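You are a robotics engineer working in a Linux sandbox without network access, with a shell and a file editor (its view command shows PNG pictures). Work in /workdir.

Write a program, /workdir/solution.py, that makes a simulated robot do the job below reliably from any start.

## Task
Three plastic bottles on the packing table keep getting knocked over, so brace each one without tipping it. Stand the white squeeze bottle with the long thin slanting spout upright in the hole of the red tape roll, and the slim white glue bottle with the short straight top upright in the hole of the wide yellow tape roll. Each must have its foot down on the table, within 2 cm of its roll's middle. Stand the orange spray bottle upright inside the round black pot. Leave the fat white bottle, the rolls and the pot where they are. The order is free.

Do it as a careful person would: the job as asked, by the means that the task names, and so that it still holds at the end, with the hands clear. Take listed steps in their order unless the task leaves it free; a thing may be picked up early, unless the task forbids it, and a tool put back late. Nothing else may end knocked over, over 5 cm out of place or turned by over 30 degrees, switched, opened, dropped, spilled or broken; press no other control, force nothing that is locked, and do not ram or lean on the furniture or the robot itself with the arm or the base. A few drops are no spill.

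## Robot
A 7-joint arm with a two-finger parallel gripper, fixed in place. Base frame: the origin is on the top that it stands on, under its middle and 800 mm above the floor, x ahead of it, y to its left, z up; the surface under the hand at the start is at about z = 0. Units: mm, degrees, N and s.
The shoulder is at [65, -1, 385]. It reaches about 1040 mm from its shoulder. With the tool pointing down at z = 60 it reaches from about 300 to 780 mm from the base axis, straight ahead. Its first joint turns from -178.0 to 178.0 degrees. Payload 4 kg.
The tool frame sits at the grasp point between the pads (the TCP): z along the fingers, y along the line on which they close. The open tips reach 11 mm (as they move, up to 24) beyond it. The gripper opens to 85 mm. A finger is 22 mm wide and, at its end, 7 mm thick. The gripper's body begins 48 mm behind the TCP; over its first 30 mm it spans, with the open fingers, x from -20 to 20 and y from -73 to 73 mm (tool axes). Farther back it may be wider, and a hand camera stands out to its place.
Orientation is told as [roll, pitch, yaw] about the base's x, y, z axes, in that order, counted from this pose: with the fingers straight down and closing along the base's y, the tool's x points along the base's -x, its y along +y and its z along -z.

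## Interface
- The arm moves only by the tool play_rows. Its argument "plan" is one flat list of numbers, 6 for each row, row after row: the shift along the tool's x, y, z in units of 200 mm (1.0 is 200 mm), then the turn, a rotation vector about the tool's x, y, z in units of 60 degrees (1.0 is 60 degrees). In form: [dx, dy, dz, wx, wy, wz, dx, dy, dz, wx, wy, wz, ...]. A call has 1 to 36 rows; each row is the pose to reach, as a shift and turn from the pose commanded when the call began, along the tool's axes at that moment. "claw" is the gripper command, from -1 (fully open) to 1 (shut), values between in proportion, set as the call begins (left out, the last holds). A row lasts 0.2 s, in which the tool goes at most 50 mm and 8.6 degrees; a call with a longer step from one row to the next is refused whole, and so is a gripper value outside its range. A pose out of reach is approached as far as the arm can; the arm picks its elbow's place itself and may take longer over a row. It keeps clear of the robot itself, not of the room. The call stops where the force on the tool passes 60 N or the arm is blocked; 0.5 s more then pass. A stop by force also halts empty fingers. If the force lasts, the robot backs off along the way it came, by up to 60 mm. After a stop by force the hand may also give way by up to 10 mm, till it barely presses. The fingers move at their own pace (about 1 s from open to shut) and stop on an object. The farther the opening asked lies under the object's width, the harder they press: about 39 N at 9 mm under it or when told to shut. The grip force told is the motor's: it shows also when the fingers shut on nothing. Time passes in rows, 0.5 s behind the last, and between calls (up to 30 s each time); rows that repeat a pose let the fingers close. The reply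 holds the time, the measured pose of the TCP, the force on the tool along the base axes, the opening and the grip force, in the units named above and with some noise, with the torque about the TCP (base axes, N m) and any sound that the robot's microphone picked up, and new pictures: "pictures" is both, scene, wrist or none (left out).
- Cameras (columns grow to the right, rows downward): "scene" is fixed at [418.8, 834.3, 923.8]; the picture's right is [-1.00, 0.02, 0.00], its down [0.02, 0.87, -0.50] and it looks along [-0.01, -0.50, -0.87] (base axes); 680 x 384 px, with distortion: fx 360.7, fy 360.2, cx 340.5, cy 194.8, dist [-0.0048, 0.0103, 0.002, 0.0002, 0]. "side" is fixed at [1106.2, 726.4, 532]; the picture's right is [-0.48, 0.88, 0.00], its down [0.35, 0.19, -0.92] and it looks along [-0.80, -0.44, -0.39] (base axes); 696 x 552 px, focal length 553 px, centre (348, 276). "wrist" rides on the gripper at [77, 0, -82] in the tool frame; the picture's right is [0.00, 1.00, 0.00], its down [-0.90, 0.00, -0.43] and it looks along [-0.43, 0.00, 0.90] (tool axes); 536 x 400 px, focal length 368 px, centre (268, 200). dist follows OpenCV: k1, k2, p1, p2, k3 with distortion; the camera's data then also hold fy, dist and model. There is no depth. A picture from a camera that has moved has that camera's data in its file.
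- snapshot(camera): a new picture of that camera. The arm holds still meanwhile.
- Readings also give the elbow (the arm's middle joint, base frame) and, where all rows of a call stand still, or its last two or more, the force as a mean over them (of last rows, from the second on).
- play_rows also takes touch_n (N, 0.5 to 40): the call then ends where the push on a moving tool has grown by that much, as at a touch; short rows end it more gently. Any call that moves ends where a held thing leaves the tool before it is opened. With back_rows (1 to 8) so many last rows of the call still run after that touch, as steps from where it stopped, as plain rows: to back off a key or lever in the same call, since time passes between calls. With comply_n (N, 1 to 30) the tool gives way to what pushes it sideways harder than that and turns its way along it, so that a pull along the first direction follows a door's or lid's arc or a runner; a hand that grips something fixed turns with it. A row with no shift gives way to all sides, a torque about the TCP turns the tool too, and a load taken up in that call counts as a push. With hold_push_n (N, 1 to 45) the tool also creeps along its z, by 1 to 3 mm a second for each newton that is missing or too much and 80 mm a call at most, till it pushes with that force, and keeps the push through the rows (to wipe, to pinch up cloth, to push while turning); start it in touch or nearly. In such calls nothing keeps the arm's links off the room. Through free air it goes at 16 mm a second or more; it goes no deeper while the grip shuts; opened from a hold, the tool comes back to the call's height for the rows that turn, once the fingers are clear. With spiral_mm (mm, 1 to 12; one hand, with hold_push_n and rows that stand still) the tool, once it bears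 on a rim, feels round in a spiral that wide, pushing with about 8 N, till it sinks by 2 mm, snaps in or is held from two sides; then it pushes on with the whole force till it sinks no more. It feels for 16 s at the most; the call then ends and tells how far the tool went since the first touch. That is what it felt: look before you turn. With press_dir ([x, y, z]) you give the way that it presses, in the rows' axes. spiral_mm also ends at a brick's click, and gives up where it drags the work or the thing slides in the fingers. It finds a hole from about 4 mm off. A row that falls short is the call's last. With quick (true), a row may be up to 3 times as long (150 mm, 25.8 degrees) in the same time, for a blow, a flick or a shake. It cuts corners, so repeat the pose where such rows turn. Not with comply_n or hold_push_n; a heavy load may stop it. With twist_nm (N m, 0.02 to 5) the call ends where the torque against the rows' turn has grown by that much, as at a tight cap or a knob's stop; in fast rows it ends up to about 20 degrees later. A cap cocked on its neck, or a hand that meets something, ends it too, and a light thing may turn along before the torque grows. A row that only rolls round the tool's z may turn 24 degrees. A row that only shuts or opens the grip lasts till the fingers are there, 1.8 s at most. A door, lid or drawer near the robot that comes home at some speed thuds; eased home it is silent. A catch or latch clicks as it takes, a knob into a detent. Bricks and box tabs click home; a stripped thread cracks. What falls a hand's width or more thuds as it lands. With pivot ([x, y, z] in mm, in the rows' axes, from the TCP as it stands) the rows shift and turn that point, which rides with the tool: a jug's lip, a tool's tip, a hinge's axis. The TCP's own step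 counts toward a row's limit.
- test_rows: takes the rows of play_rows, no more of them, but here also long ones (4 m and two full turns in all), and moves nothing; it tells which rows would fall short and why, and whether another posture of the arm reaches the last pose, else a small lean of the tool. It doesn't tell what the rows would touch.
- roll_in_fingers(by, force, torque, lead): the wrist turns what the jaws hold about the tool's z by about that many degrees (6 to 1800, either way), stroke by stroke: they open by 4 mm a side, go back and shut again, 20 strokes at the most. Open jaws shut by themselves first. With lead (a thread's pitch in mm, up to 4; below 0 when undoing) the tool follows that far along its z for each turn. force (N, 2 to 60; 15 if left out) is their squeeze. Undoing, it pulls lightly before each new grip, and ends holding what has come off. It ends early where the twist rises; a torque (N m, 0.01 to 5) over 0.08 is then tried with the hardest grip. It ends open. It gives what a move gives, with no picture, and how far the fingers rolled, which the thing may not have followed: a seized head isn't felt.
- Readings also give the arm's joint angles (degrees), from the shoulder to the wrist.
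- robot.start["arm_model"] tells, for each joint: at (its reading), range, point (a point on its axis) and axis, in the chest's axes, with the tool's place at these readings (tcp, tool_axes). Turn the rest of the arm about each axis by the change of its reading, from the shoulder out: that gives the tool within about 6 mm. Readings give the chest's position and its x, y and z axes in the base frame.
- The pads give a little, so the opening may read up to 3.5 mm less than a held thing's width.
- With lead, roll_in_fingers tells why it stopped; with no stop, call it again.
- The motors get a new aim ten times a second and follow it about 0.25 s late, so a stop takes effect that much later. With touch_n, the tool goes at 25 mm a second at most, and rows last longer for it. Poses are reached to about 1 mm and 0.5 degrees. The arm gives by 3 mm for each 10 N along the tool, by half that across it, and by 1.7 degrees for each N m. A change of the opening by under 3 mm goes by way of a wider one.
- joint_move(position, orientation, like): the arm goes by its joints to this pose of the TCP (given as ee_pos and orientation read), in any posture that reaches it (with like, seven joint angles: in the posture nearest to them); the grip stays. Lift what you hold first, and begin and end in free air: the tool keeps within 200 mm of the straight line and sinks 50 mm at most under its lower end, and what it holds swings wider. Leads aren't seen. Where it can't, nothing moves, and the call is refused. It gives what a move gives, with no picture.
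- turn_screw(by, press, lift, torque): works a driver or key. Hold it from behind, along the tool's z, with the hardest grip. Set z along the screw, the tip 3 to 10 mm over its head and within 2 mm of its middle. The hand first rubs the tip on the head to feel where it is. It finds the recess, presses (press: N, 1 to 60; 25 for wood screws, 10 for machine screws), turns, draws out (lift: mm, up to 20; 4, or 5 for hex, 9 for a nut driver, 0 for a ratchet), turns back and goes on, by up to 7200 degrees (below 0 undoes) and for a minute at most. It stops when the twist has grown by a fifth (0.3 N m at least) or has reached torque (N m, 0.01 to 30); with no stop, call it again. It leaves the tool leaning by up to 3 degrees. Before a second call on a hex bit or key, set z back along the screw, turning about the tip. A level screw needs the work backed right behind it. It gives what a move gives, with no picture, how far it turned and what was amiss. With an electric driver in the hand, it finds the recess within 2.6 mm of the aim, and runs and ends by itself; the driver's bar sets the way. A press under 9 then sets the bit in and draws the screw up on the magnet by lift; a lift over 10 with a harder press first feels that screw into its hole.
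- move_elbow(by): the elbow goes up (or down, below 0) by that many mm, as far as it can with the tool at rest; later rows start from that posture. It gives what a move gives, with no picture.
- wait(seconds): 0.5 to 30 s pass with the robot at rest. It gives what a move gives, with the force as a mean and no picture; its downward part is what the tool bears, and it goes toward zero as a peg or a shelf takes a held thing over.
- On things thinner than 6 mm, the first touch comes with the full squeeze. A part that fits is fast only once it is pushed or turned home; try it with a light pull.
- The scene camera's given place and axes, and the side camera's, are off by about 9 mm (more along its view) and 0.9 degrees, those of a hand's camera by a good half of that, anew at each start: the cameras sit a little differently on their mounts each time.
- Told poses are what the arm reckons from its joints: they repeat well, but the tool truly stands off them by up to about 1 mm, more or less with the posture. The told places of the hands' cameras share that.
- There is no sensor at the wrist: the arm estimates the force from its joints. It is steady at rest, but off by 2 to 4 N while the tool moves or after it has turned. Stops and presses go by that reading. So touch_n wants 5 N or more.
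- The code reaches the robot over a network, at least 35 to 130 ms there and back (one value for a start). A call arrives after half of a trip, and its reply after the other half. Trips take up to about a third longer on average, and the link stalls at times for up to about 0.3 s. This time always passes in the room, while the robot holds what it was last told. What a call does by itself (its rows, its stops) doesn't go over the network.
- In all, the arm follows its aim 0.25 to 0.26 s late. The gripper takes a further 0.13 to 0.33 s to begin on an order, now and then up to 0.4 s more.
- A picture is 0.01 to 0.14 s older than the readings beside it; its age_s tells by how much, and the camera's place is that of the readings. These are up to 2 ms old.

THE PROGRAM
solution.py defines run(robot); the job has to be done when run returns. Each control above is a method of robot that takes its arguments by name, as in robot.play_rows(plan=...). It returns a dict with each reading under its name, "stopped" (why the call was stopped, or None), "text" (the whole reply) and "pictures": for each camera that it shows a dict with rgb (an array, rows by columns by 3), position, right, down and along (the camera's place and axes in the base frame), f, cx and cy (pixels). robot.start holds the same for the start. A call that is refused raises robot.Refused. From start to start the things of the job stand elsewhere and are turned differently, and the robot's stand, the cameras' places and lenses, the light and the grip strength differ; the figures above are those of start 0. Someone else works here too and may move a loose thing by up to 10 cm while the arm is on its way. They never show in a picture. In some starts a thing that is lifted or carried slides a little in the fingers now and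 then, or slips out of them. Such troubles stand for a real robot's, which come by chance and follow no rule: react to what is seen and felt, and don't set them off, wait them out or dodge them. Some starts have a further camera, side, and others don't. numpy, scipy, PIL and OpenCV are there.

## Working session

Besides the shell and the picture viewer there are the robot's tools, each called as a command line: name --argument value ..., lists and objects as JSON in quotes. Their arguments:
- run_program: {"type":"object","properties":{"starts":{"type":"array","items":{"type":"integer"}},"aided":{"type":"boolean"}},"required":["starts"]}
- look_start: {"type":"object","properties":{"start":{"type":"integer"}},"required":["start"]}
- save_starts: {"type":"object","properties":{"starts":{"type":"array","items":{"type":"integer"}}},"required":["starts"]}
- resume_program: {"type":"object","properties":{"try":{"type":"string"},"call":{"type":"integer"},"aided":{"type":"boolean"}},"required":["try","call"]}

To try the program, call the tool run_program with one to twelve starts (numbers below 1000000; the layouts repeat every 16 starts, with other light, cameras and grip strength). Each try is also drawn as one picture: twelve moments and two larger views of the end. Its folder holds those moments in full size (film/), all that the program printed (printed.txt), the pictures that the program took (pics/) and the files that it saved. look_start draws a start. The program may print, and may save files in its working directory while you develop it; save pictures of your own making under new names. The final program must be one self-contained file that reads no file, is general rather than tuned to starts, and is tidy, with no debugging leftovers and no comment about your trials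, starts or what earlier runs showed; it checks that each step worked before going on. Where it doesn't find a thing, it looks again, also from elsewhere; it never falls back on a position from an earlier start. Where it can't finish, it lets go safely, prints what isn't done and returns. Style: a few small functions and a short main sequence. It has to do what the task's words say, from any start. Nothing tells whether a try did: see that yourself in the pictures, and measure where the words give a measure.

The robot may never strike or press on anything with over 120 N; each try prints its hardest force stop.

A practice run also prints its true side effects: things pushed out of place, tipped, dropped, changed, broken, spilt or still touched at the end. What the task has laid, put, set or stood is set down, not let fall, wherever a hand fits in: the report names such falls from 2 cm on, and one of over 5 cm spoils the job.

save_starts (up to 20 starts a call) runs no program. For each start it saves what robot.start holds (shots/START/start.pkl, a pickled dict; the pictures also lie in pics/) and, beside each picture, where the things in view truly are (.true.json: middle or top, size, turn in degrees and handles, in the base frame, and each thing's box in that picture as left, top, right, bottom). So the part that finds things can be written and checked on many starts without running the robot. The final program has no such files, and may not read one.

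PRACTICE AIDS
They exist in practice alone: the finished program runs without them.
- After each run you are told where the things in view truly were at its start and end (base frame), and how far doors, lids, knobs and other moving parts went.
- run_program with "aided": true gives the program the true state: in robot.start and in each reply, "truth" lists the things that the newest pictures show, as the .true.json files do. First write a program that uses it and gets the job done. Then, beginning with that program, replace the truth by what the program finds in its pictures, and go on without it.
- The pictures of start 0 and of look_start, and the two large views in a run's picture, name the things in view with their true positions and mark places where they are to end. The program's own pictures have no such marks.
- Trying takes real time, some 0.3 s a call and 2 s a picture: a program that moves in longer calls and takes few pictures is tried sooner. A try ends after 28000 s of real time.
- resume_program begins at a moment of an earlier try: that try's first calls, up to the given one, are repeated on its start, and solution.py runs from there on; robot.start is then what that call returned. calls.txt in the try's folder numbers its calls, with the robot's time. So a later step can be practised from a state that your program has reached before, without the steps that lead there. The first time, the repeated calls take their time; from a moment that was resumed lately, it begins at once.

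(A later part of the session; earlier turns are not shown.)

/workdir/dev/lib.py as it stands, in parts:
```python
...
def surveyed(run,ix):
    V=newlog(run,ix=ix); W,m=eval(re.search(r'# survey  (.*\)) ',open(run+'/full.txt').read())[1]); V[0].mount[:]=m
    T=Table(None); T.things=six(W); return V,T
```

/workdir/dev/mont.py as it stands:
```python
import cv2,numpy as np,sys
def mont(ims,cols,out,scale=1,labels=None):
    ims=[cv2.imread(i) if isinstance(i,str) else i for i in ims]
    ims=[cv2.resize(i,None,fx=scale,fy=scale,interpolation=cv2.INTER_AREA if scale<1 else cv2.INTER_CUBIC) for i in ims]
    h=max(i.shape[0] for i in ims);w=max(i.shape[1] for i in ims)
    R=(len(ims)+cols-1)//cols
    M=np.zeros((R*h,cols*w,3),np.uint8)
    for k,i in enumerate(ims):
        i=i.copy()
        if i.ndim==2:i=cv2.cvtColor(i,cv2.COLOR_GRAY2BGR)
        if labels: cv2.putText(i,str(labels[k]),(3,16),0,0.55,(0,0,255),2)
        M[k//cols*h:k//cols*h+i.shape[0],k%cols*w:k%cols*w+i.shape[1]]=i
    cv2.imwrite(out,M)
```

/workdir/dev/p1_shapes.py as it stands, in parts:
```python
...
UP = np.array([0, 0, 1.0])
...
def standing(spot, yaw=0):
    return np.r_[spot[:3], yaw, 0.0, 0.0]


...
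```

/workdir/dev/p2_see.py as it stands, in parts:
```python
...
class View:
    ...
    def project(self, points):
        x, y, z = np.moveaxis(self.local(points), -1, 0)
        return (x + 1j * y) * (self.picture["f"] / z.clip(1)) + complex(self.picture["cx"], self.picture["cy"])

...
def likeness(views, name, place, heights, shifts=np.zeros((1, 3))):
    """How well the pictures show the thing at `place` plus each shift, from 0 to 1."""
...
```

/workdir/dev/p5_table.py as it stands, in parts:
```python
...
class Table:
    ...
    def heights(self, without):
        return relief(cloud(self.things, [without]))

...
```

```bash
cd /workdir/dev; cat > ev.py <<'E'
import sys,re
# compact event list of a run
for run in sys.argv[1:]:
    print('==',run); t=0; last=None; tr=''; seen=set(); val=''
    for l in open(run+'/full.txt'):
        w=l.split()
        if len(w)>2 and w[1] in('play','join'): t=w[2]; n=w[0]
        if 'snap' in l and '[(' in l: tr=l[l.index('[('):].strip().replace('.0','')
        if 'snap' in l: pic=w[2]
        if l.startswith('# possible'): val=' '.join(re.findall(r'\((-?\d+),',l))
        o=None
        if l.startswith('# survey'): o='surveyed'
        if l.startswith('# DROP') or l.startswith('# park') or l.startswith('# PRINT'): o=l[2:70].strip()
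        if l.startswith('# plan_righting'): o='plan '+re.sub(r'array|\w+=|[ \d.]+s$',"",l.strip()[16:]).replace('  ',' ')[:140]
        if 'held thing' in l and w[0]!='#': o='SLIP '+l[l.index('['):l.index(']')+1]
        if 'REFUSED' in l: o='REFUSED '+w[2]
        if 'still_there' in l and 'False' in l: o='not there'
        m=re.match(r'# inspect (sq|sp|gl)\w+ bottle \((\w+), \[(?:array\(\[(.*?)\])?',l)
        if m:
            p=[round(float(x)) for x in m[3].split(',')] if m[3] else None
            if not p or p[4]: o=f'{m[1]} {p} v {val} pic {pic} {tr}'
            key=(m[1],tr,bool(p)); tr=''
            if o and key in seen: o=None
            seen.add(key)
        if o and o!=last: print(' ',t,n,o); last=o
E
python ev.py ../runs/011_start{16,17,18,19} | cut -c1-200
```

```text
== ../runs/011_start16
  197.8 59 gl None v 19 19 19 pic 22 [('glue', [767, 197, 68], 61, 0)]
  1038.6 246 REFUSED joint_move
  1055.3 250 surveyed
  1136.7 274 DROP squeeze bottle [318.  491.1 285.5] 342.50104512771685
  1202.7 294 sq [325, 503, 30, 94, 96, 164] v 37 35 35 pic 95 [('wash', [309, 601, 47], 6, 90)]
  1202.7 294 plan squeeze bottle None
  1294.7 312 plan squeeze bottle (Hold(70, 8, 74, 55, 90, 30, 18), ([315.4, 577.5, 35.2]), ([ 96. , -0.8, -16.2]), ([-10.4, 90. ,  0. ]))
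  1350.4 323 park squeeze bottle None 3.3s
  1360.8 327 REFUSED joint_move
  1426.7 349 sq None v 16 15 15 pic 108 [('wash', [566, 360, 41], 47, 90)]
  1548.3 389 sq [509, 434, 23, 317, 89, 224] v 50 49 46 pic 121 [('wash', [566, 360, 41], 47, 90)]
  1548.3 389 plan squeeze bottle None
  1909.8 462 SLIP [340.4, 314.7, 276.5]
  2090.5 523 DROP glue bottle [568.7 114.2 164.5] 237.27327887938515
  2163.1 544 gl None v 27 27 26 pic 166 [('glue', [593, 111, 68], 68, 0)]
  2570.5 630 REFUSED joint_move
  2860.3 701 gl [545, 397, 1, 206, 23, 80] v 44 44 41 pic 220 [('glue', [593, 111, 68], 68, 0)]
  2860.3 701 plan glue bottle (Hold(126, 12, 44, 23, 45, 30, 18), ([490.2, 376.1, 122.1]), ([-11.4, 63. , 14.5]), ([16.3, 45. , 0. ]))
  2905.5 706 not there
  3190.7 784 plan glue bottle (Hold(126, 12, 44, 23, 45, 30, 18), ([485.8, 375.8, 127.2]), ([-14.9, 63.5, 15.4]), ([12.6, 45. , 0. ]))
  3238.8 789 not there
  3589.2 881 plan glue bottle (Hold(126, 12, 44, 23, 45, 30, 18), ([487.2, 379.7, 121.3]), ([-18.1, 64.2, 21.4]), ([ 8.2, 45. , 0. ]))
  3637.2 886 not there
  4517.8 1085 REFUSED joint_move
  4783.7 1140 plan squeeze bottle None
  6270.1 1456 plan glue bottle (Hold(126, 12, 44, 23, 45, 30, 18), ([489.7, 371. , 128.4]), ([-11.8, 60. , 17.5]), ([15.9, 45. , -0. ]))
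  6315.1 1461 not there
  6396.1 1487 plan glue bottle (Hold(126, 12, 44, 23, 45, 30, 18), ([550.4, 346. , 101.3]), ([-18.2, 13.7, 31.4]), ([-9.2, 45. , 0. ]))
  6431.6 1490 not there
== ../runs/011_start17
  259.4 85 surveyed
  345.3 110 SLIP [460.8, 807.1, 343.6]
  417.1 136 sq [566, 870, 27, 302, 85, 106] v 55 54 53 pic 37 [('wash', [630, 802, 45], -145, 90)]
  417.1 136 plan squeeze bottle None
  757.0 210 REFUSED joint_move
  817.3 231 plan squeeze bottle None
  997.9 274 DROP spray bottle [437.6 127.8 255.2] 78.41992166437005
  1028.3 286 REFUSED joint_move
  1165.5 335 DROP glue bottle [699.9 135.8 164.5] 346.43613425901077
  1240.0 357 gl [707, 186, 32, 76, 93, 136] v 62 62 62 pic 92 [('glue', [721, 251, 29], 167, 91)]
  1240.0 357 plan glue bottle (Hold(80, 8, 78, 59, 90, 30, 18), ([723.8, 264. , 36. ]), ([ 77. , -2.7, -13.5]), ([62.9, 90. , 0. ]))
  1292.7 368 park glue bottle None 4.5s
  1337.7 384 REFUSED joint_move
  1507.0 440 plan squeeze bottle None
== ../runs/011_start18
  258.2 75 surveyed
  328.8 100 DROP squeeze bottle [472.4 399.4 225.5] 64.28454686948552
  413.7 127 sq [451, 406, 27, 342, 90, 170] v 57 56 56 pic 37 [('wash', [541, 380, 48], -109, 90)]
  413.7 127 plan squeeze bottle (Hold(123, 12, 48, 31, 90, 30, 18), ([567.4, 365.9, 38.7]), ([-18.5, -0.3,  4.9]), ([-43.6, 90. ,  0. ]))
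  467.6 138 park squeeze bottle None 2.8s
  523.9 154 REFUSED joint_move
  683.6 202 DROP spray bottle [645.3 290.5 357.5] 127.99962499390865
  686.4 204 REFUSED joint_move
  745.5 221 sp [602, 142, 36, -5, 96, 263] v 45 43 36 pic 58 [('smal', [711, 126, 23], 86, 95)]
  745.5 221 plan spray bottle None
  927.5 254 REFUSED joint_move
  940.0 257 plan spray bottle None
  1296.7 328 DROP glue bottle [809.   11.3 164.5] 283.13496543711136
  1324.1 340 REFUSED joint_move
  1409.2 372 gl [938, 84, 35, 296, 94, 90] v 64 63 63 pic 104 [('glue', [966, 25, 29], 22, 91)]
  1409.2 372 plan glue bottle None
  1476.5 386 REFUSED joint_move
  1493.9 392 plan glue bottle None
  1877.5 477 plan spray bottle None
  2485.1 594 plan glue bottle None
== ../runs/011_start19
  261.4 81 surveyed
  352.9 108 DROP squeeze bottle [379.1 566.8 315.5] 258.7484623629042
  438.8 134 sq [398, 461, 26, 351, 90, 290] v 56 55 53 pic 37 [('wash', [489, 428, 20], 81, 90)]
  438.8 134 plan squeeze bottle (Hold(45, 8, 74, 55, 74, 30, 18), ([444.8, 452.9, 33.8]), ([ -8.7, -16.3,  5. ]), ([-3.7, 74. , 0. ]))
  490.8 145 park squeeze bottle None 4.8s
  691.4 206 DROP spray bottle [271.5 254.1 343.4] 253.3440814166986
  734.5 222 sp [363, 130, 31, 211, 96, 93] v 50 48 48 pic 58 [('smal', [273, 67, 22], 120, 95)]
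  734.5 222 plan spray bottle None
  1186.5 326 DROP glue bottle [542.4 268.6 164.5] 312.9710114339995
  1415.5 403 plan spray bottle None
```

```bash
cd /workdir/dev; export OMP_NUM_THREADS=1 OPENBLAS_NUM_THREADS=1; python - <<'E'
from lib import *
V,T=surveyed('../runs/011_start16',(6,19,20,21,163,164))
print(V[0].mount,T.things.get('glue bottle'))
ims=[]
for v,g in zip(V,[(767,197,0)]*4+[(593,111,0)]*2):
    ims.append(v.picture['rgb'][...,::-1]); c=v.project(np.array(g)+60*UP); x,y=int(c.real),int(c.imag)
    print(x,y,likeness([v],'glue bottle',standing(g),T.heights('glue bottle')*0)*100, v.picture['rgb'][y,x-48:x+49:6,1])
mont(ims,3,'../v/g16.png',0.8)
E
grep 'possible glue' ../runs/011_start16/full.txt | head -12 | cut -c1-140;  grep -h REFUSED ../runs/011*/full.txt | cut -c1-150 | head -14
```

```text
[ 0.1 -1.1  4.8 -0.1  0.  -0.1] [769.4 196.1   0.    1.8   0.    0. ]
276 230 [21.9] [254 255 254 254 255 255 252 255 254 255 255 255 251 255 255 255 255]
19 -50 [0.] []
# possible glue bottle [(32, [442, -242, 0, 4, 0, 0]), (29, [672, -183, 0, -4, 0, 0]), (29, [765, 197, 0, -4, 0, 0])] 0.0s
# possible glue bottle [(17, [500, -297, 0, 4, 0, 0]), (17, [500, -299, 0, 0, 0, 0]), (17, [500, -297, 0, 4, 0, 0])] 0.0s
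# possible glue bottle [(19, [487, -298, 33, 94, 50, 66]), (19, [495, -326, 12, 96, 58, 90]), (19, [491, -282, 21, 88, 45, 66])] 0.0s
# possible glue bottle [(15, [514, -289, 0, 4, 0, 0]), (13, [651, -218, 0, 0, 0, 0]), (13, [645, -219, 0, 4, 0, 0])] 0.0s
# possible glue bottle [(21, [689, -200, 7, 218, 25, 150]), (20, [687, -204, 11, 214, 25, 354]), (18, [694, -211, 9, 198, 25, 162])] 0.0s
# possible glue bottle [(23, [768, 197, 0, 0, 0, 0]), (23, [768, 197, 0, 0, 0, 0]), (11, [746, 161, 0, 0, 0, 0])] 0.0s
# possible glue bottle [(33, [768, 197, 0, 0, 0, 0]), (33, [768, 197, 0, 0, 0, 0]), (26, [769, 195, 1, 166, 20, 210])] 0.0s
# possible glue bottle [(51, [768, 197, 0, -4, 0, 0]), (46, [764, 197, 0, 0, 0, 0]), (28, [521, 610, 0, 4, 0, 0])] 0.0s
# possible glue bottle [(35, [768, 197, 0, -4, 0, 0]), (35, [768, 197, 0, -4, 0, 0]), (14, [750, 143, 0, 0, 0, 0])] 0.0s
# possible glue bottle [(33, [768, 197, 0, 0, 0, 0]), (33, [768, 197, 0, 0, 0, 0]), (23, [769, 195, -7, 118, 3, 174])] 0.0s
# possible glue bottle [(31, [767, 197, 0, 0, 0, 0]), (31, [767, 197, 0, 0, 0, 0]), (16, [745, 161, 0, 0, 0, 0])] 0.0s
# possible glue bottle [(35, [767, 197, 0, 0, 0, 0]), (35, [767, 197, 0, 0, 0, 0]), (26, [768, 200, -7, 262, 3, 294])] 0.0s
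247 REFUSED joint_move [  70.   13.    0.  119.   39.   78. -138.] [33.3, 17.9, -44.7, 117.5, -135.2, -87.3, 31.7] it found no way there; nothing move
328 REFUSED joint_move [  4.   8.   0. 125. -48.  69. 130.] [70.8, 27.3, 91.2, 126.4, 123.8, -97.4, -29.0] it found no way there; nothing moved
631 REFUSED joint_move [-100.   52.    0.   48.  -41.   54.   65.] [-118.6, 65.6, -69.7, 45.7, 36.9, 53.4, 32.1] it found no way there; nothing moved
1086 REFUSED joint_move [  70.   11.    0.  125.   42.   79. -143.] [25.0, 19.4, -55.2, 124.1, -132.1, -90.9, 24.4] it found no way there; nothing mov
1092 REFUSED joint_move [-66.  11.   0. 125. -42.  79. 143.] [-123.7, 40.6, -86.8, 124.1, 168.4, -55.2, -81.5] it found no way there; nothing moved
1098 REFUSED joint_move [  70.   11.    0.  125.   42.   79. -143.] [26.9, 18.4, -52.4, 124.5, -132.6, -89.9, 24.9] it found no way there; nothing mov
1104 REFUSED joint_move [-58.   7.   0. 126. -44.  73. 134.] [-120.9, 27.5, -82.7, 125.0, 157.6, -53.9, -75.2] it found no way there; nothing moved
1110 REFUSED joint_move [  70.    7.    0.  126.   44.   73. -134.] [114.2, 80.3, 134.8, 127.8, -40.6, 72.5, -13.4] it found no way there; nothing mov
211 REFUSED joint_move [ 57.   8.   0. 124. -74.  17.  90.] [3.4, 20.3, -66.6, 122.6, 38.9, 6.6, -16.8] it found no way there; nothing moved
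287 REFUSED joint_move [  70.   11.    0.  126.   42.   78. -143.] [27.3, 17.1, -51.3, 124.8, -133.0, -88.5, 27.0] it found no way there; nothing move
385 REFUSED joint_move [  55.   47.    0.   58.   45.   82. -104.] [82.2, 72.6, 99.1, 59.9, -40.6, 81.4, -56.8] it found no way there; nothing moved
156 REFUSED joint_move [-25.  11.   0. 121. 141. -78. -42.] [-38.0, 10.4, 14.0, 122.0, -33.5, 84.1, 148.6] it found no way there; nothing moved
205 REFUSED joint_move [ 13.  19.   0. 110. -46.  72. 127.] [54.3, 22.5, 3.7, 106.1, -102.4, -43.9, 84.3] it found no way there; nothing moved
255 REFUSED joint_move [  55.   29.    0.   92.   49.   70. -115.] [98.5, 64.8, 99.4, 94.6, -34.8, 61.2, -43.4] it found no way there; nothing movedTraceback (most recent call last):
  File "<stdin>", line 7, in <module>
IndexError: index 486 is out of bounds for axis 0 with size 400
```

View /workdir/v/g16.png

```text
The path /workdir/v/g16.png does not exist. Please provide a valid path.
```

```bash
cd /workdir/dev; export OMP_NUM_THREADS=1 OPENBLAS_NUM_THREADS=1; python - <<'E'
from lib import *
V,T=surveyed('../runs/011_start16',(6,23,24,25,163,164))
ims=[]
for v,g in zip(V,[(767,197,0)]*4+[(593,111,0)]*2):
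    ims.append(v.picture['rgb'][...,::-1]); c=v.project(np.array(g)+60*UP); x,y=int(c.real),int(c.imag)
    print(x,y,likeness([v],'glue bottle',standing(g),T.heights('glue bottle')*0)*100, v.picture['rgb'][y,x-48:x+49:6,1])
mont(ims,3,'../v/g16.png',0.8)
E
sed -n '/^32[0-9] \|^33[0-2] /p' ../runs/011_start16/full.txt | cut -c1-170; sed -n '/^1[0-9] \|^2[0-9] \|^3[0-9] /p' ../runs/011_start17/full.txt | grep -v snap| cut -c1-110
```

```text
276 230 [21.9] [254 255 254 254 255 255 252 255 254 255 255 255 251 255 255 255 255]
129 -24 [0.] [ 66  66  68  69  91 241 239 241 243 242 238 231 207  56 114 138 173]
-65 298 [0.] [ 84 102 200 201 198  92  98  91 129 182 204 215 212 203 177 133 133]
-10 90 [0.] []
281 165 [15.5] [255 255 254 255 255 255 255 255 255 255 254 255 254 255 255 255 254]
263 158 [24.5] [255 255 255 255 255 255 254 255 255 254 255 255 255 234 245 254 255]
320 play 1346.3 [393.5, 796.8, 102.9] [102.3, 111.3, 81.6, 38.2, 25.6, 36.2, -128.8] [-0.8, 0.6, -2.6] 55.6 29.3 
321 play 1347.1 [393.2, 795.6, 100.5] [101.9, 111.4, 81.2, 37.2, 25.4, 37.4, -128.2] [-1.1, 1.9, -2.3] 55.6 29.5 
322 play 1349.4 [393.9, 795.6, 54.9] [96.5, 115.2, 81.6, 24.6, 25.4, 45.3, -128.3] [-0.3, -1.0, -1.6] 55.6 29.1 
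323 play 1350.4 [392.0, 796.1, 55.6] [97.4, 115.2, 81.8, 26.4, 25.6, 43.9, -129.1] [1.8, 0.2, -2.3] 55.6 29.9 
324 play 1351.7 [392.9, 795.9, 55.2] [97.0, 115.3, 82.0, 25.8, 25.7, 44.3, -129.1] [0.9, 2.1, -2.0] 73.6 0.0 
325 play 1353.7 [315.2, 749.1, 54.4] [115.1, 116.2, 78.6, 48.9, 23.5, 37.8, -133.9] [1.8, 0.6, -1.5] 74.0 0.0 
326 play 1355.9 [314.8, 749.3, 370.0] [122.8, 84.9, 81.2, 75.9, 30.1, 18.1, -113.9] [1.4, 0.4, -1.4] 74.0 0.0 
327 play 1360.8 [285.3, 229.5, 370.4] [70.8, 27.3, 91.2, 126.4, 123.8, -97.4, -29.0] [0.7, -0.2, -0.9] 73.6 0.1 
328 REFUSED joint_move [  4.   8.   0. 125. -48.  69. 130.] [70.8, 27.3, 91.2, 126.4, 123.8, -97.4, -29.0] it found no way there; nothing moved
329 join 1368.8 [465.5, 412.4, 550.9] [47.1, 6.4, 2.1, 89.7, -0.6, 39.0, 0.3] [0.1, -2.2, -0.6] 74.0 0.1 
330 join 1376.1 [284.7, 228.6, 369.5] [5.9, 7.9, 2.8, 125.0, -47.8, 69.2, 130.6] [1.4, 0.1, 0.6] 74.0 0.1 
331 play 1377.3 [284.6, 228.7, 369.4] [5.9, 7.9, 2.8, 125.0, -47.9, 69.2, 130.6] [2.0, -0.2, 0.0] 85.2 0.1 
332 snap 103 []
11 play 16.5 [489.0, 8.8, 484.2] [17.6, 6.4, 34.2, 90.3, -23.7, 75.4, 67.8] [1.0, 0.3, -2.1] 85.3 0.1 
13 play 20.0 [490.1, -387.7, 551.0] [10.0, 9.0, 62.4, 91.2, -20.0, 40.7, 17.0] [0.5, -0.1, -2.6] 85.3 0.2 
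14 join 24.2 [489.8, -387.7, 550.9] [-37.8, 6.4, 5.2, 89.6, -1.7, 39.2, 1.2] [0.7, -0.4, -1.4] 85.3 0.0 
16 play 26.3 [624.3, -124.2, 550.0] [-18.7, 6.6, -7.4, 89.5, 2.9, 39.0, -2.0] [0.1, -1.0, -3.1] 85.3 0.2 
18 play 29.1 [613.7, 168.4, 552.6] [-4.9, 7.7, -24.8, 88.8, 6.2, 39.2, -4.4] [1.3, 0.0, -2.5] 85.3 0.0 
20 play 31.2 [458.9, 420.4, 551.1] [16.5, 8.9, -35.7, 88.5, 12.4, 39.7, -9.9] [-0.1, -1.2, -1.7] 85.3 0.0 
22 play 34.1 [199.9, 561.2, 552.5] [34.9, 10.7, -49.3, 88.4, 17.0, 40.2, -12.7] [-0.2, -1.4, -3.4] 85.3 0.1 
23 play 35.8 [255.2, 544.4, 552.7] [31.0, 10.2, -46.9, 88.4, 15.9, 40.0, -12.0] [0.8, -0.3, -1.7] 85.3 0.1 
24 join 38.6 [258.2, 544.2, 551.0] [66.3, 6.6, -4.0, 89.5, 0.7, 38.8, -0.5] [0.8, -1.3, -3.5] 85.3 0.1 
25 play 39.6 [199.3, 561.3, 551.5] [69.5, 6.6, -7.3, 89.4, 1.8, 39.0, -1.4] [0.4, -0.6, -2.7] 85.3 0.2 
27 play 44.7 [422.7, 529.2, 370.3] [24.8, 61.4, -43.8, 38.3, -7.6, 90.1, 91.7] [-0.5, -0.1, -1.2] 85.3 0.0 
29 play 50.4 [190.1, 484.1, 370.1] [110.2, 8.6, 28.7, 124.3, 62.3, 12.9, -79.8] [0.4, -1.1, -1.9] 85.3 0.1 
31 play 54.6 [411.7, 208.2, 371.3] [-60.0, 43.8, -94.8, 123.0, 21.9, 28.2, 34.6] [1.1, -0.6, -2.4] 85.3 0.0 
32 join 60.9 [410.6, 207.7, 370.1] [-3.2, 8.1, -2.8, 124.4, -59.5, 51.6, 114.8] [0.7, 0.2, -3.7] 85.3 0.0 
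34 play 65.1 [279.5, 404.5, 370.9] [137.1, 65.0, 103.9, 103.2, -34.2, 59.8, -41.9] [1.0, -0.3, -2.8] 85.3 0.0 
35 play 67.3 [405.3, 304.4, 368.8] [116.7, 64.4, 102.7, 102.7, -32.9, 60.0, -42.8] [0.6, 0.1, -1.0] 85.3 0.0 
36 join 73.4 [403.2, 306.4, 369.7] [69.9, 23.9, 0.1, 101.1, 48.5, 69.5, -119.7] [0.9, -0.6, -2.5] 85.3 0.0 
37 play 75.5 [280.4, 403.4, 369.9] [84.0, 24.4, -7.7, 100.9, 51.1, 72.2, -121.9] [0.6, -0.4, -1.7] 85.3 0.0 
39 play 81.6 [350.1, 268.1, 370.5] [-4.2, 72.3, -100.7, 72.5, 33.7, 108.8, 89.2] [-0.7, 0.1, -1.4] 85.3 0.1 
```

View /workdir/v/g16.png

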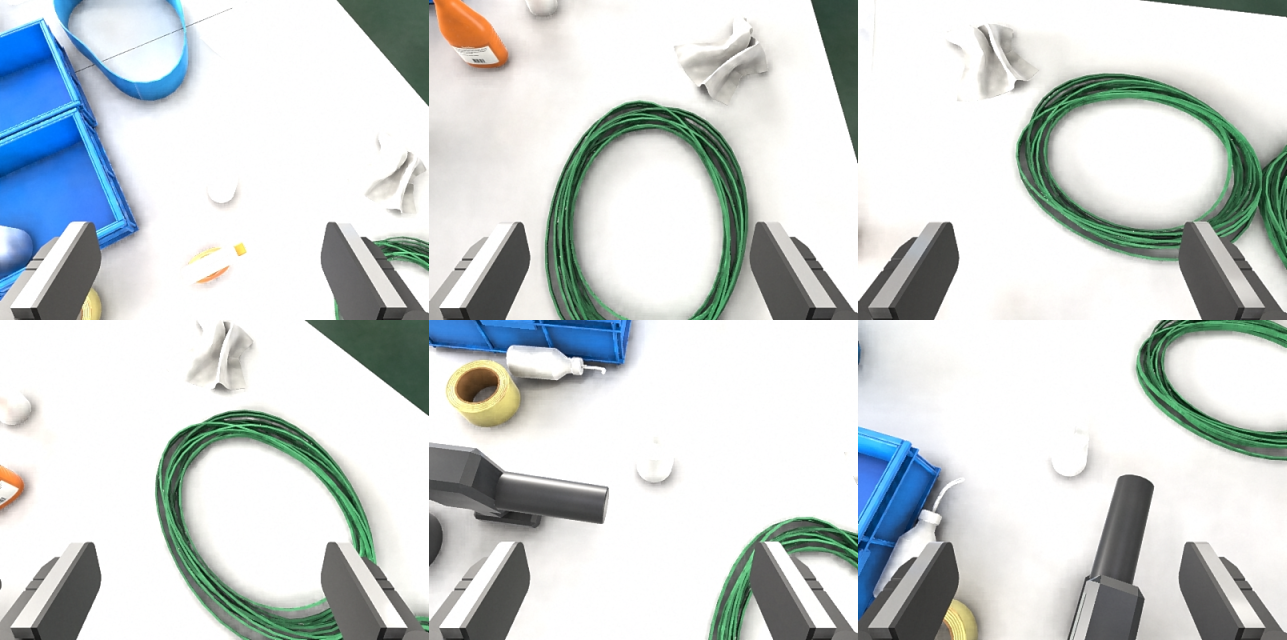

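```bash
cd /workdir/dev; python ev.py ../runs/011_start{22,23,27,28} | grep -v 'REFUSED joint' | cut -c1-170; echo; for s in 18 19 23; do grep -B11 -m1 '^# park' ../runs/011_start$s/full.txt | grep play | cut -c1-135; done
```

```text
== ../runs/011_start22
  270.1 83 surveyed
  351.0 108 DROP squeeze bottle [335.3 604.7 315.5] 120.8782775560638
  551.4 174 DROP spray bottle [195.4 403.9 346.2] 14.255722648209506
  582.2 188 sp None v 10 -1 -2 pic 50 [('smal', [66, 603, -715], 117, 57)]
  831.8 243 not there
  1531.2 425 DROP glue bottle [501.4 349.8 302.5] 189.75935709167734
  1626.7 452 gl [528, 349, 30, -2, 90, 266] v 63 62 62 pic 122 [('glue', [593, 345, 30], -90, 89)]
  1626.7 452 plan glue bottle None
  2363.4 602 not there
  3066.6 769 plan glue bottle None
  3393.0 836 plan glue bottle (Hold(126, 12, 44, 23, 82, 30, 18), ([654.5, 336.8, 39.9]), ([-2.6, -8. , 30.9]), ([88.4, 82. , 0. ]))
  3500.2 866 gl [526, 348, 27, -2, 89, 319] v 56 55 54 pic 229 [('glue', [591, 344, 30], -89, 89)]
  3500.2 866 plan glue bottle None
== ../runs/011_start23
  285.2 85 surveyed
  370.1 109 DROP squeeze bottle [280.6 524.  255.5] 340.988014453583
  429.6 127 sq [374, 497, 60, 106, 122, 180] v 24 20 19 pic 37 [('wash', [374, 334, 37], 118, 90)]
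  429.6 127 plan squeeze bottle None
  542.2 148 plan squeeze bottle (Hold(123, 12, 48, 31, 74, 30, 18), ([385.5, 368.9, 69.9]), ([ 11.8, 10. , -36.6]), ([-41.6, 74. ,  0. ]))
  684.6 178 sq [278, 320, 27, 22, 90, 223] v 57 57 56 pic 50 [('wash', [370, 343, 41], 112, 90)]
  684.6 178 plan squeeze bottle (Hold(123, 12, 48, 31, 90, 30, 18), ([389.6, 372.5, 38.4]), ([ 22. ,  0.5, -31.6]), ([-39.3, 90. ,  0. ]))
  749.4 190 park squeeze bottle None 2.2s
  943.4 253 DROP spray bottle [ 23.9 318.3 346.2] 124.35918299507735
  1028.7 286 DROP glue bottle [604.5 174.2 164.5] 10.675439752936787
  1096.2 306 gl [679, 228, 34, 324, 94, 241] v 61 61 60 pic 80 [('glue', [732, 190, 29], 50, 91)]
  1096.2 306 plan glue bottle (Hold(50, 8, 78, 59, 82, 30, 18), ([719.5, 196.6, 37.8]), ([-36.7, -11.8, 15.9]), ([70.4, 82. , 0. ]))
  1150.5 317 park glue bottle None 4.5s
== ../runs/011_start27
  286.2 85 surveyed
  375.9 112 DROP squeeze bottle [372.3 583.8 316.1] 322.9374218435642
  469.1 139 sq [350, 546, 26, 329, 89, 307] v 48 48 48 pic 37 [('wash', [422, 482, 20], 59, 90)]
  469.1 139 plan squeeze bottle (Hold(123, 12, 48, 31, 82, 30, 18), ([455.7, 479.8, 39.1]), ([-31.2, -7.2,  7.4]), ([-23.9, 82. ,  0. ]))
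  522.6 150 park squeeze bottle None 2.7s
  757.5 219 DROP spray bottle [193.5 434.3 346.2] 206.4404087419421
  791.7 233 sp [145, 384, 7, 56, 33, 85] v 40 37 37 pic 58 [('smal', [172, 435, 102], -35, 42)]
  791.7 233 plan spray bottle (Hold(206, 6, 70, 23, 45, 30, 18), ([213.6, 477.4, 183.2]), ([139.8, 41.7, 33.2]), ([140.8, 45. ,  0. ]))
  831.3 237 not there
  870.9 253 plan spray bottle (Hold(148, 12, 44, 27, 74, 30, 18), ([194.2, 441.8, 138.7]), ([91.3, 40.9, 23.2]), ([-171.7,  74. ,  0. ]))
  929.7 265 park spray bottle None 2.0s
  1084.2 319 DROP glue bottle [735.8 125.1 164.5] 8.326160971992843
  1147.5 338 gl [773, 104, 31, 45, 92, 91] v 62 62 62 pic 86 [('glue', [821, 152, 29], 136, 91)]
  1147.5 338 plan glue bottle None
  2285.1 582 plan glue bottle None
== ../runs/011_start28
  280.6 85 surveyed
  353.9 108 DROP squeeze bottle [175.3 348.5 225.5] 3.464722188778296
  413.5 128 sq [154, 339, 25, 343, 89, 210] v 54 54 51 pic 37 [('wash', [242, 300, 45], 73, 90)]
  413.5 128 plan squeeze bottle (Hold(45, 8, 74, 55, 74, 30, 18), ([199.4, 325.1, 33.7]), ([-17.1, -15.2,  0.3]), ([-46.8, 74. ,  0. ]))
  465.6 136 REFUSED play_rows
  519.6 153 sq [389, 444, 22, 109, 88, 299] v 46 40 38 pic 44 [('wash', [376, 536, 20], -161, 90)]
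  519.6 153 plan squeeze bottle None
  1061.8 265 DROP spray bottle [730.1 253.5 254.5] 210.22662246011623
  1133.5 286 sp None v 11 9 8 pic 79 [('smal', [765, 188, 112], 55, 0)]
  1793.1 440 DROP glue bottle [580.6 161.  164.5] 194.2348315957087
  2005.9 508 plan squeeze bottle None
  2203.0 548 plan squeeze bottle (Hold(123, 12, 48, 31, 82, 30, 18), ([343.6, 558.8, 38.9]), ([108.8, -6.3, -19.2]), ([120.2, 82. ,  0. ]))
  2260.1 559 park squeeze bottle None 2.7s
  2313.2 578 SLIP [661.1, 238.0, 230.9]

130 play 449.4 [566.8, 357.7, 128.8] [26.9, 56.7, -13.6, 70.0, 10.4, 51.0, -58.7] [-2.6, -0.5, -2.0] 48.4 0.1 
132 play 451.7 [568.1, 366.4, 38.3] [28.3, 65.4, -12.3, 69.4, 12.2, 42.3, -60.6] [-1.4, 0.3, -2.0] 48.4 0.0 
133 play 453.1 [567.9, 366.1, 38.4] [28.4, 65.3, -12.2, 69.6, 12.2, 42.2, -60.7] [0.5, 0.6, -2.1] 30.4 26.5 
134 play 456.6 [484.8, 399.0, 156.0] [87.8, 96.7, 50.2, 45.6, 24.8, 90.3, -122.6] [-1.0, 1.1, -2.6] 30.4 26.7 
135 play 463.4 [310.8, 168.7, 163.5] [119.9, 88.6, 41.9, 111.1, 18.0, 57.6, -145.9] [-1.1, 0.2, -1.7] 30.4 27.2 
136 play 464.4 [311.2, 166.9, 152.5] [119.3, 90.1, 40.7, 109.9, 17.9, 58.0, -147.2] [-2.7, 0.7, -0.6] 30.4 26.5 
137 play 466.6 [311.3, 166.7, 124.8] [119.2, 93.6, 39.2, 107.1, 16.3, 58.1, -148.4] [1.9, -0.7, -2.0] 30.4 27.2 stopped in row 5: the f
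138 play 467.6 [311.2, 168.2, 124.8] [119.1, 93.7, 39.2, 106.7, 16.4, 58.6, -148.1] [-0.4, 0.2, 0.7] 30.4 27.1 stopped in row 2: the fo
137 play 473.6 [467.7, 439.8, 118.6] [28.1, 64.9, -27.0, 60.3, 9.4, 65.1, -54.8] [1.5, 1.8, 0.5] 74.4 0.1 
139 play 475.4 [444.5, 453.0, 33.8] [30.2, 71.7, -26.2, 62.8, 11.4, 55.6, -55.8] [0.2, 1.1, -0.6] 74.4 0.2 
140 play 476.8 [445.1, 452.6, 34.3] [30.0, 71.4, -26.3, 63.5, 11.4, 54.8, -55.7] [-0.2, 1.2, 0.2] 54.0 39.6 
141 play 480.3 [434.4, 455.0, 78.0] [114.1, 94.7, 55.8, 90.4, 27.8, 28.2, -133.9] [-1.7, -0.8, -2.2] 54.0 40.1 
142 play 486.5 [392.7, 437.0, 104.2] [132.3, 109.5, 69.9, 116.2, 26.8, -9.4, -142.1] [-0.8, -0.5, -2.2] 54.0 39.6 
143 play 487.5 [393.1, 438.5, 76.8] [132.0, 111.3, 67.7, 113.6, 24.7, -7.8, -142.6] [-2.2, -0.3, -2.0] 54.0 39.9 
144 play 489.7 [393.6, 437.4, 47.1] [132.6, 114.5, 65.3, 110.1, 21.6, -4.5, -143.3] [-0.3, -0.1, 1.4] 54.0 40.0 stopped in row 5: the f
145 play 490.8 [393.3, 437.3, 47.0] [132.6, 114.5, 65.3, 110.0, 21.1, -4.3, -143.0] [0.6, -0.6, -0.3] 54.0 40.2 stopped in row 2: the f
182 play 734.5 [370.2, 417.0, 114.0] [64.3, 63.2, -4.7, 66.1, -152.8, -76.2, 122.2] [-1.7, -6.0, 0.8] 48.3 0.0 
184 play 736.5 [390.4, 372.6, 38.6] [60.9, 67.6, -3.4, 73.4, -150.3, -64.3, 120.2] [-2.4, -6.0, 0.7] 48.3 0.1 
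185 play 737.9 [390.3, 372.9, 38.7] [60.9, 67.4, -3.5, 73.6, -150.2, -64.0, 120.1] [-2.3, -7.0, 0.4] 29.9 38.3 
186 play 741.4 [310.0, 344.1, 155.5] [107.4, 86.5, 33.8, 76.0, -150.9, -86.8, 37.9] [-0.5, -2.5, -3.5] 29.9 37.9 
187 play 745.3 [347.7, 404.6, 162.8] [113.2, 85.9, 37.7, 85.0, -138.4, -69.1, 33.1] [-1.8, -3.9, -3.7] 29.9 37.6 
188 play 746.1 [349.9, 403.0, 152.9] [112.7, 87.1, 37.2, 84.2, -138.5, -69.2, 32.5] [-1.9, -3.1, -3.8] 29.9 38.1 
189 play 748.3 [349.1, 404.0, 126.2] [112.1, 90.3, 36.6, 81.0, -139.9, -70.0, 32.1] [1.2, -0.4, 0.9] 29.9 37.3 stopped in row 5: the fo
190 play 749.4 [349.1, 404.0, 126.1] [112.0, 90.3, 36.3, 80.9, -139.7, -70.3, 31.9] [-1.1, -0.6, -0.1] 29.9 37.5 stopped in row 2: the 
```

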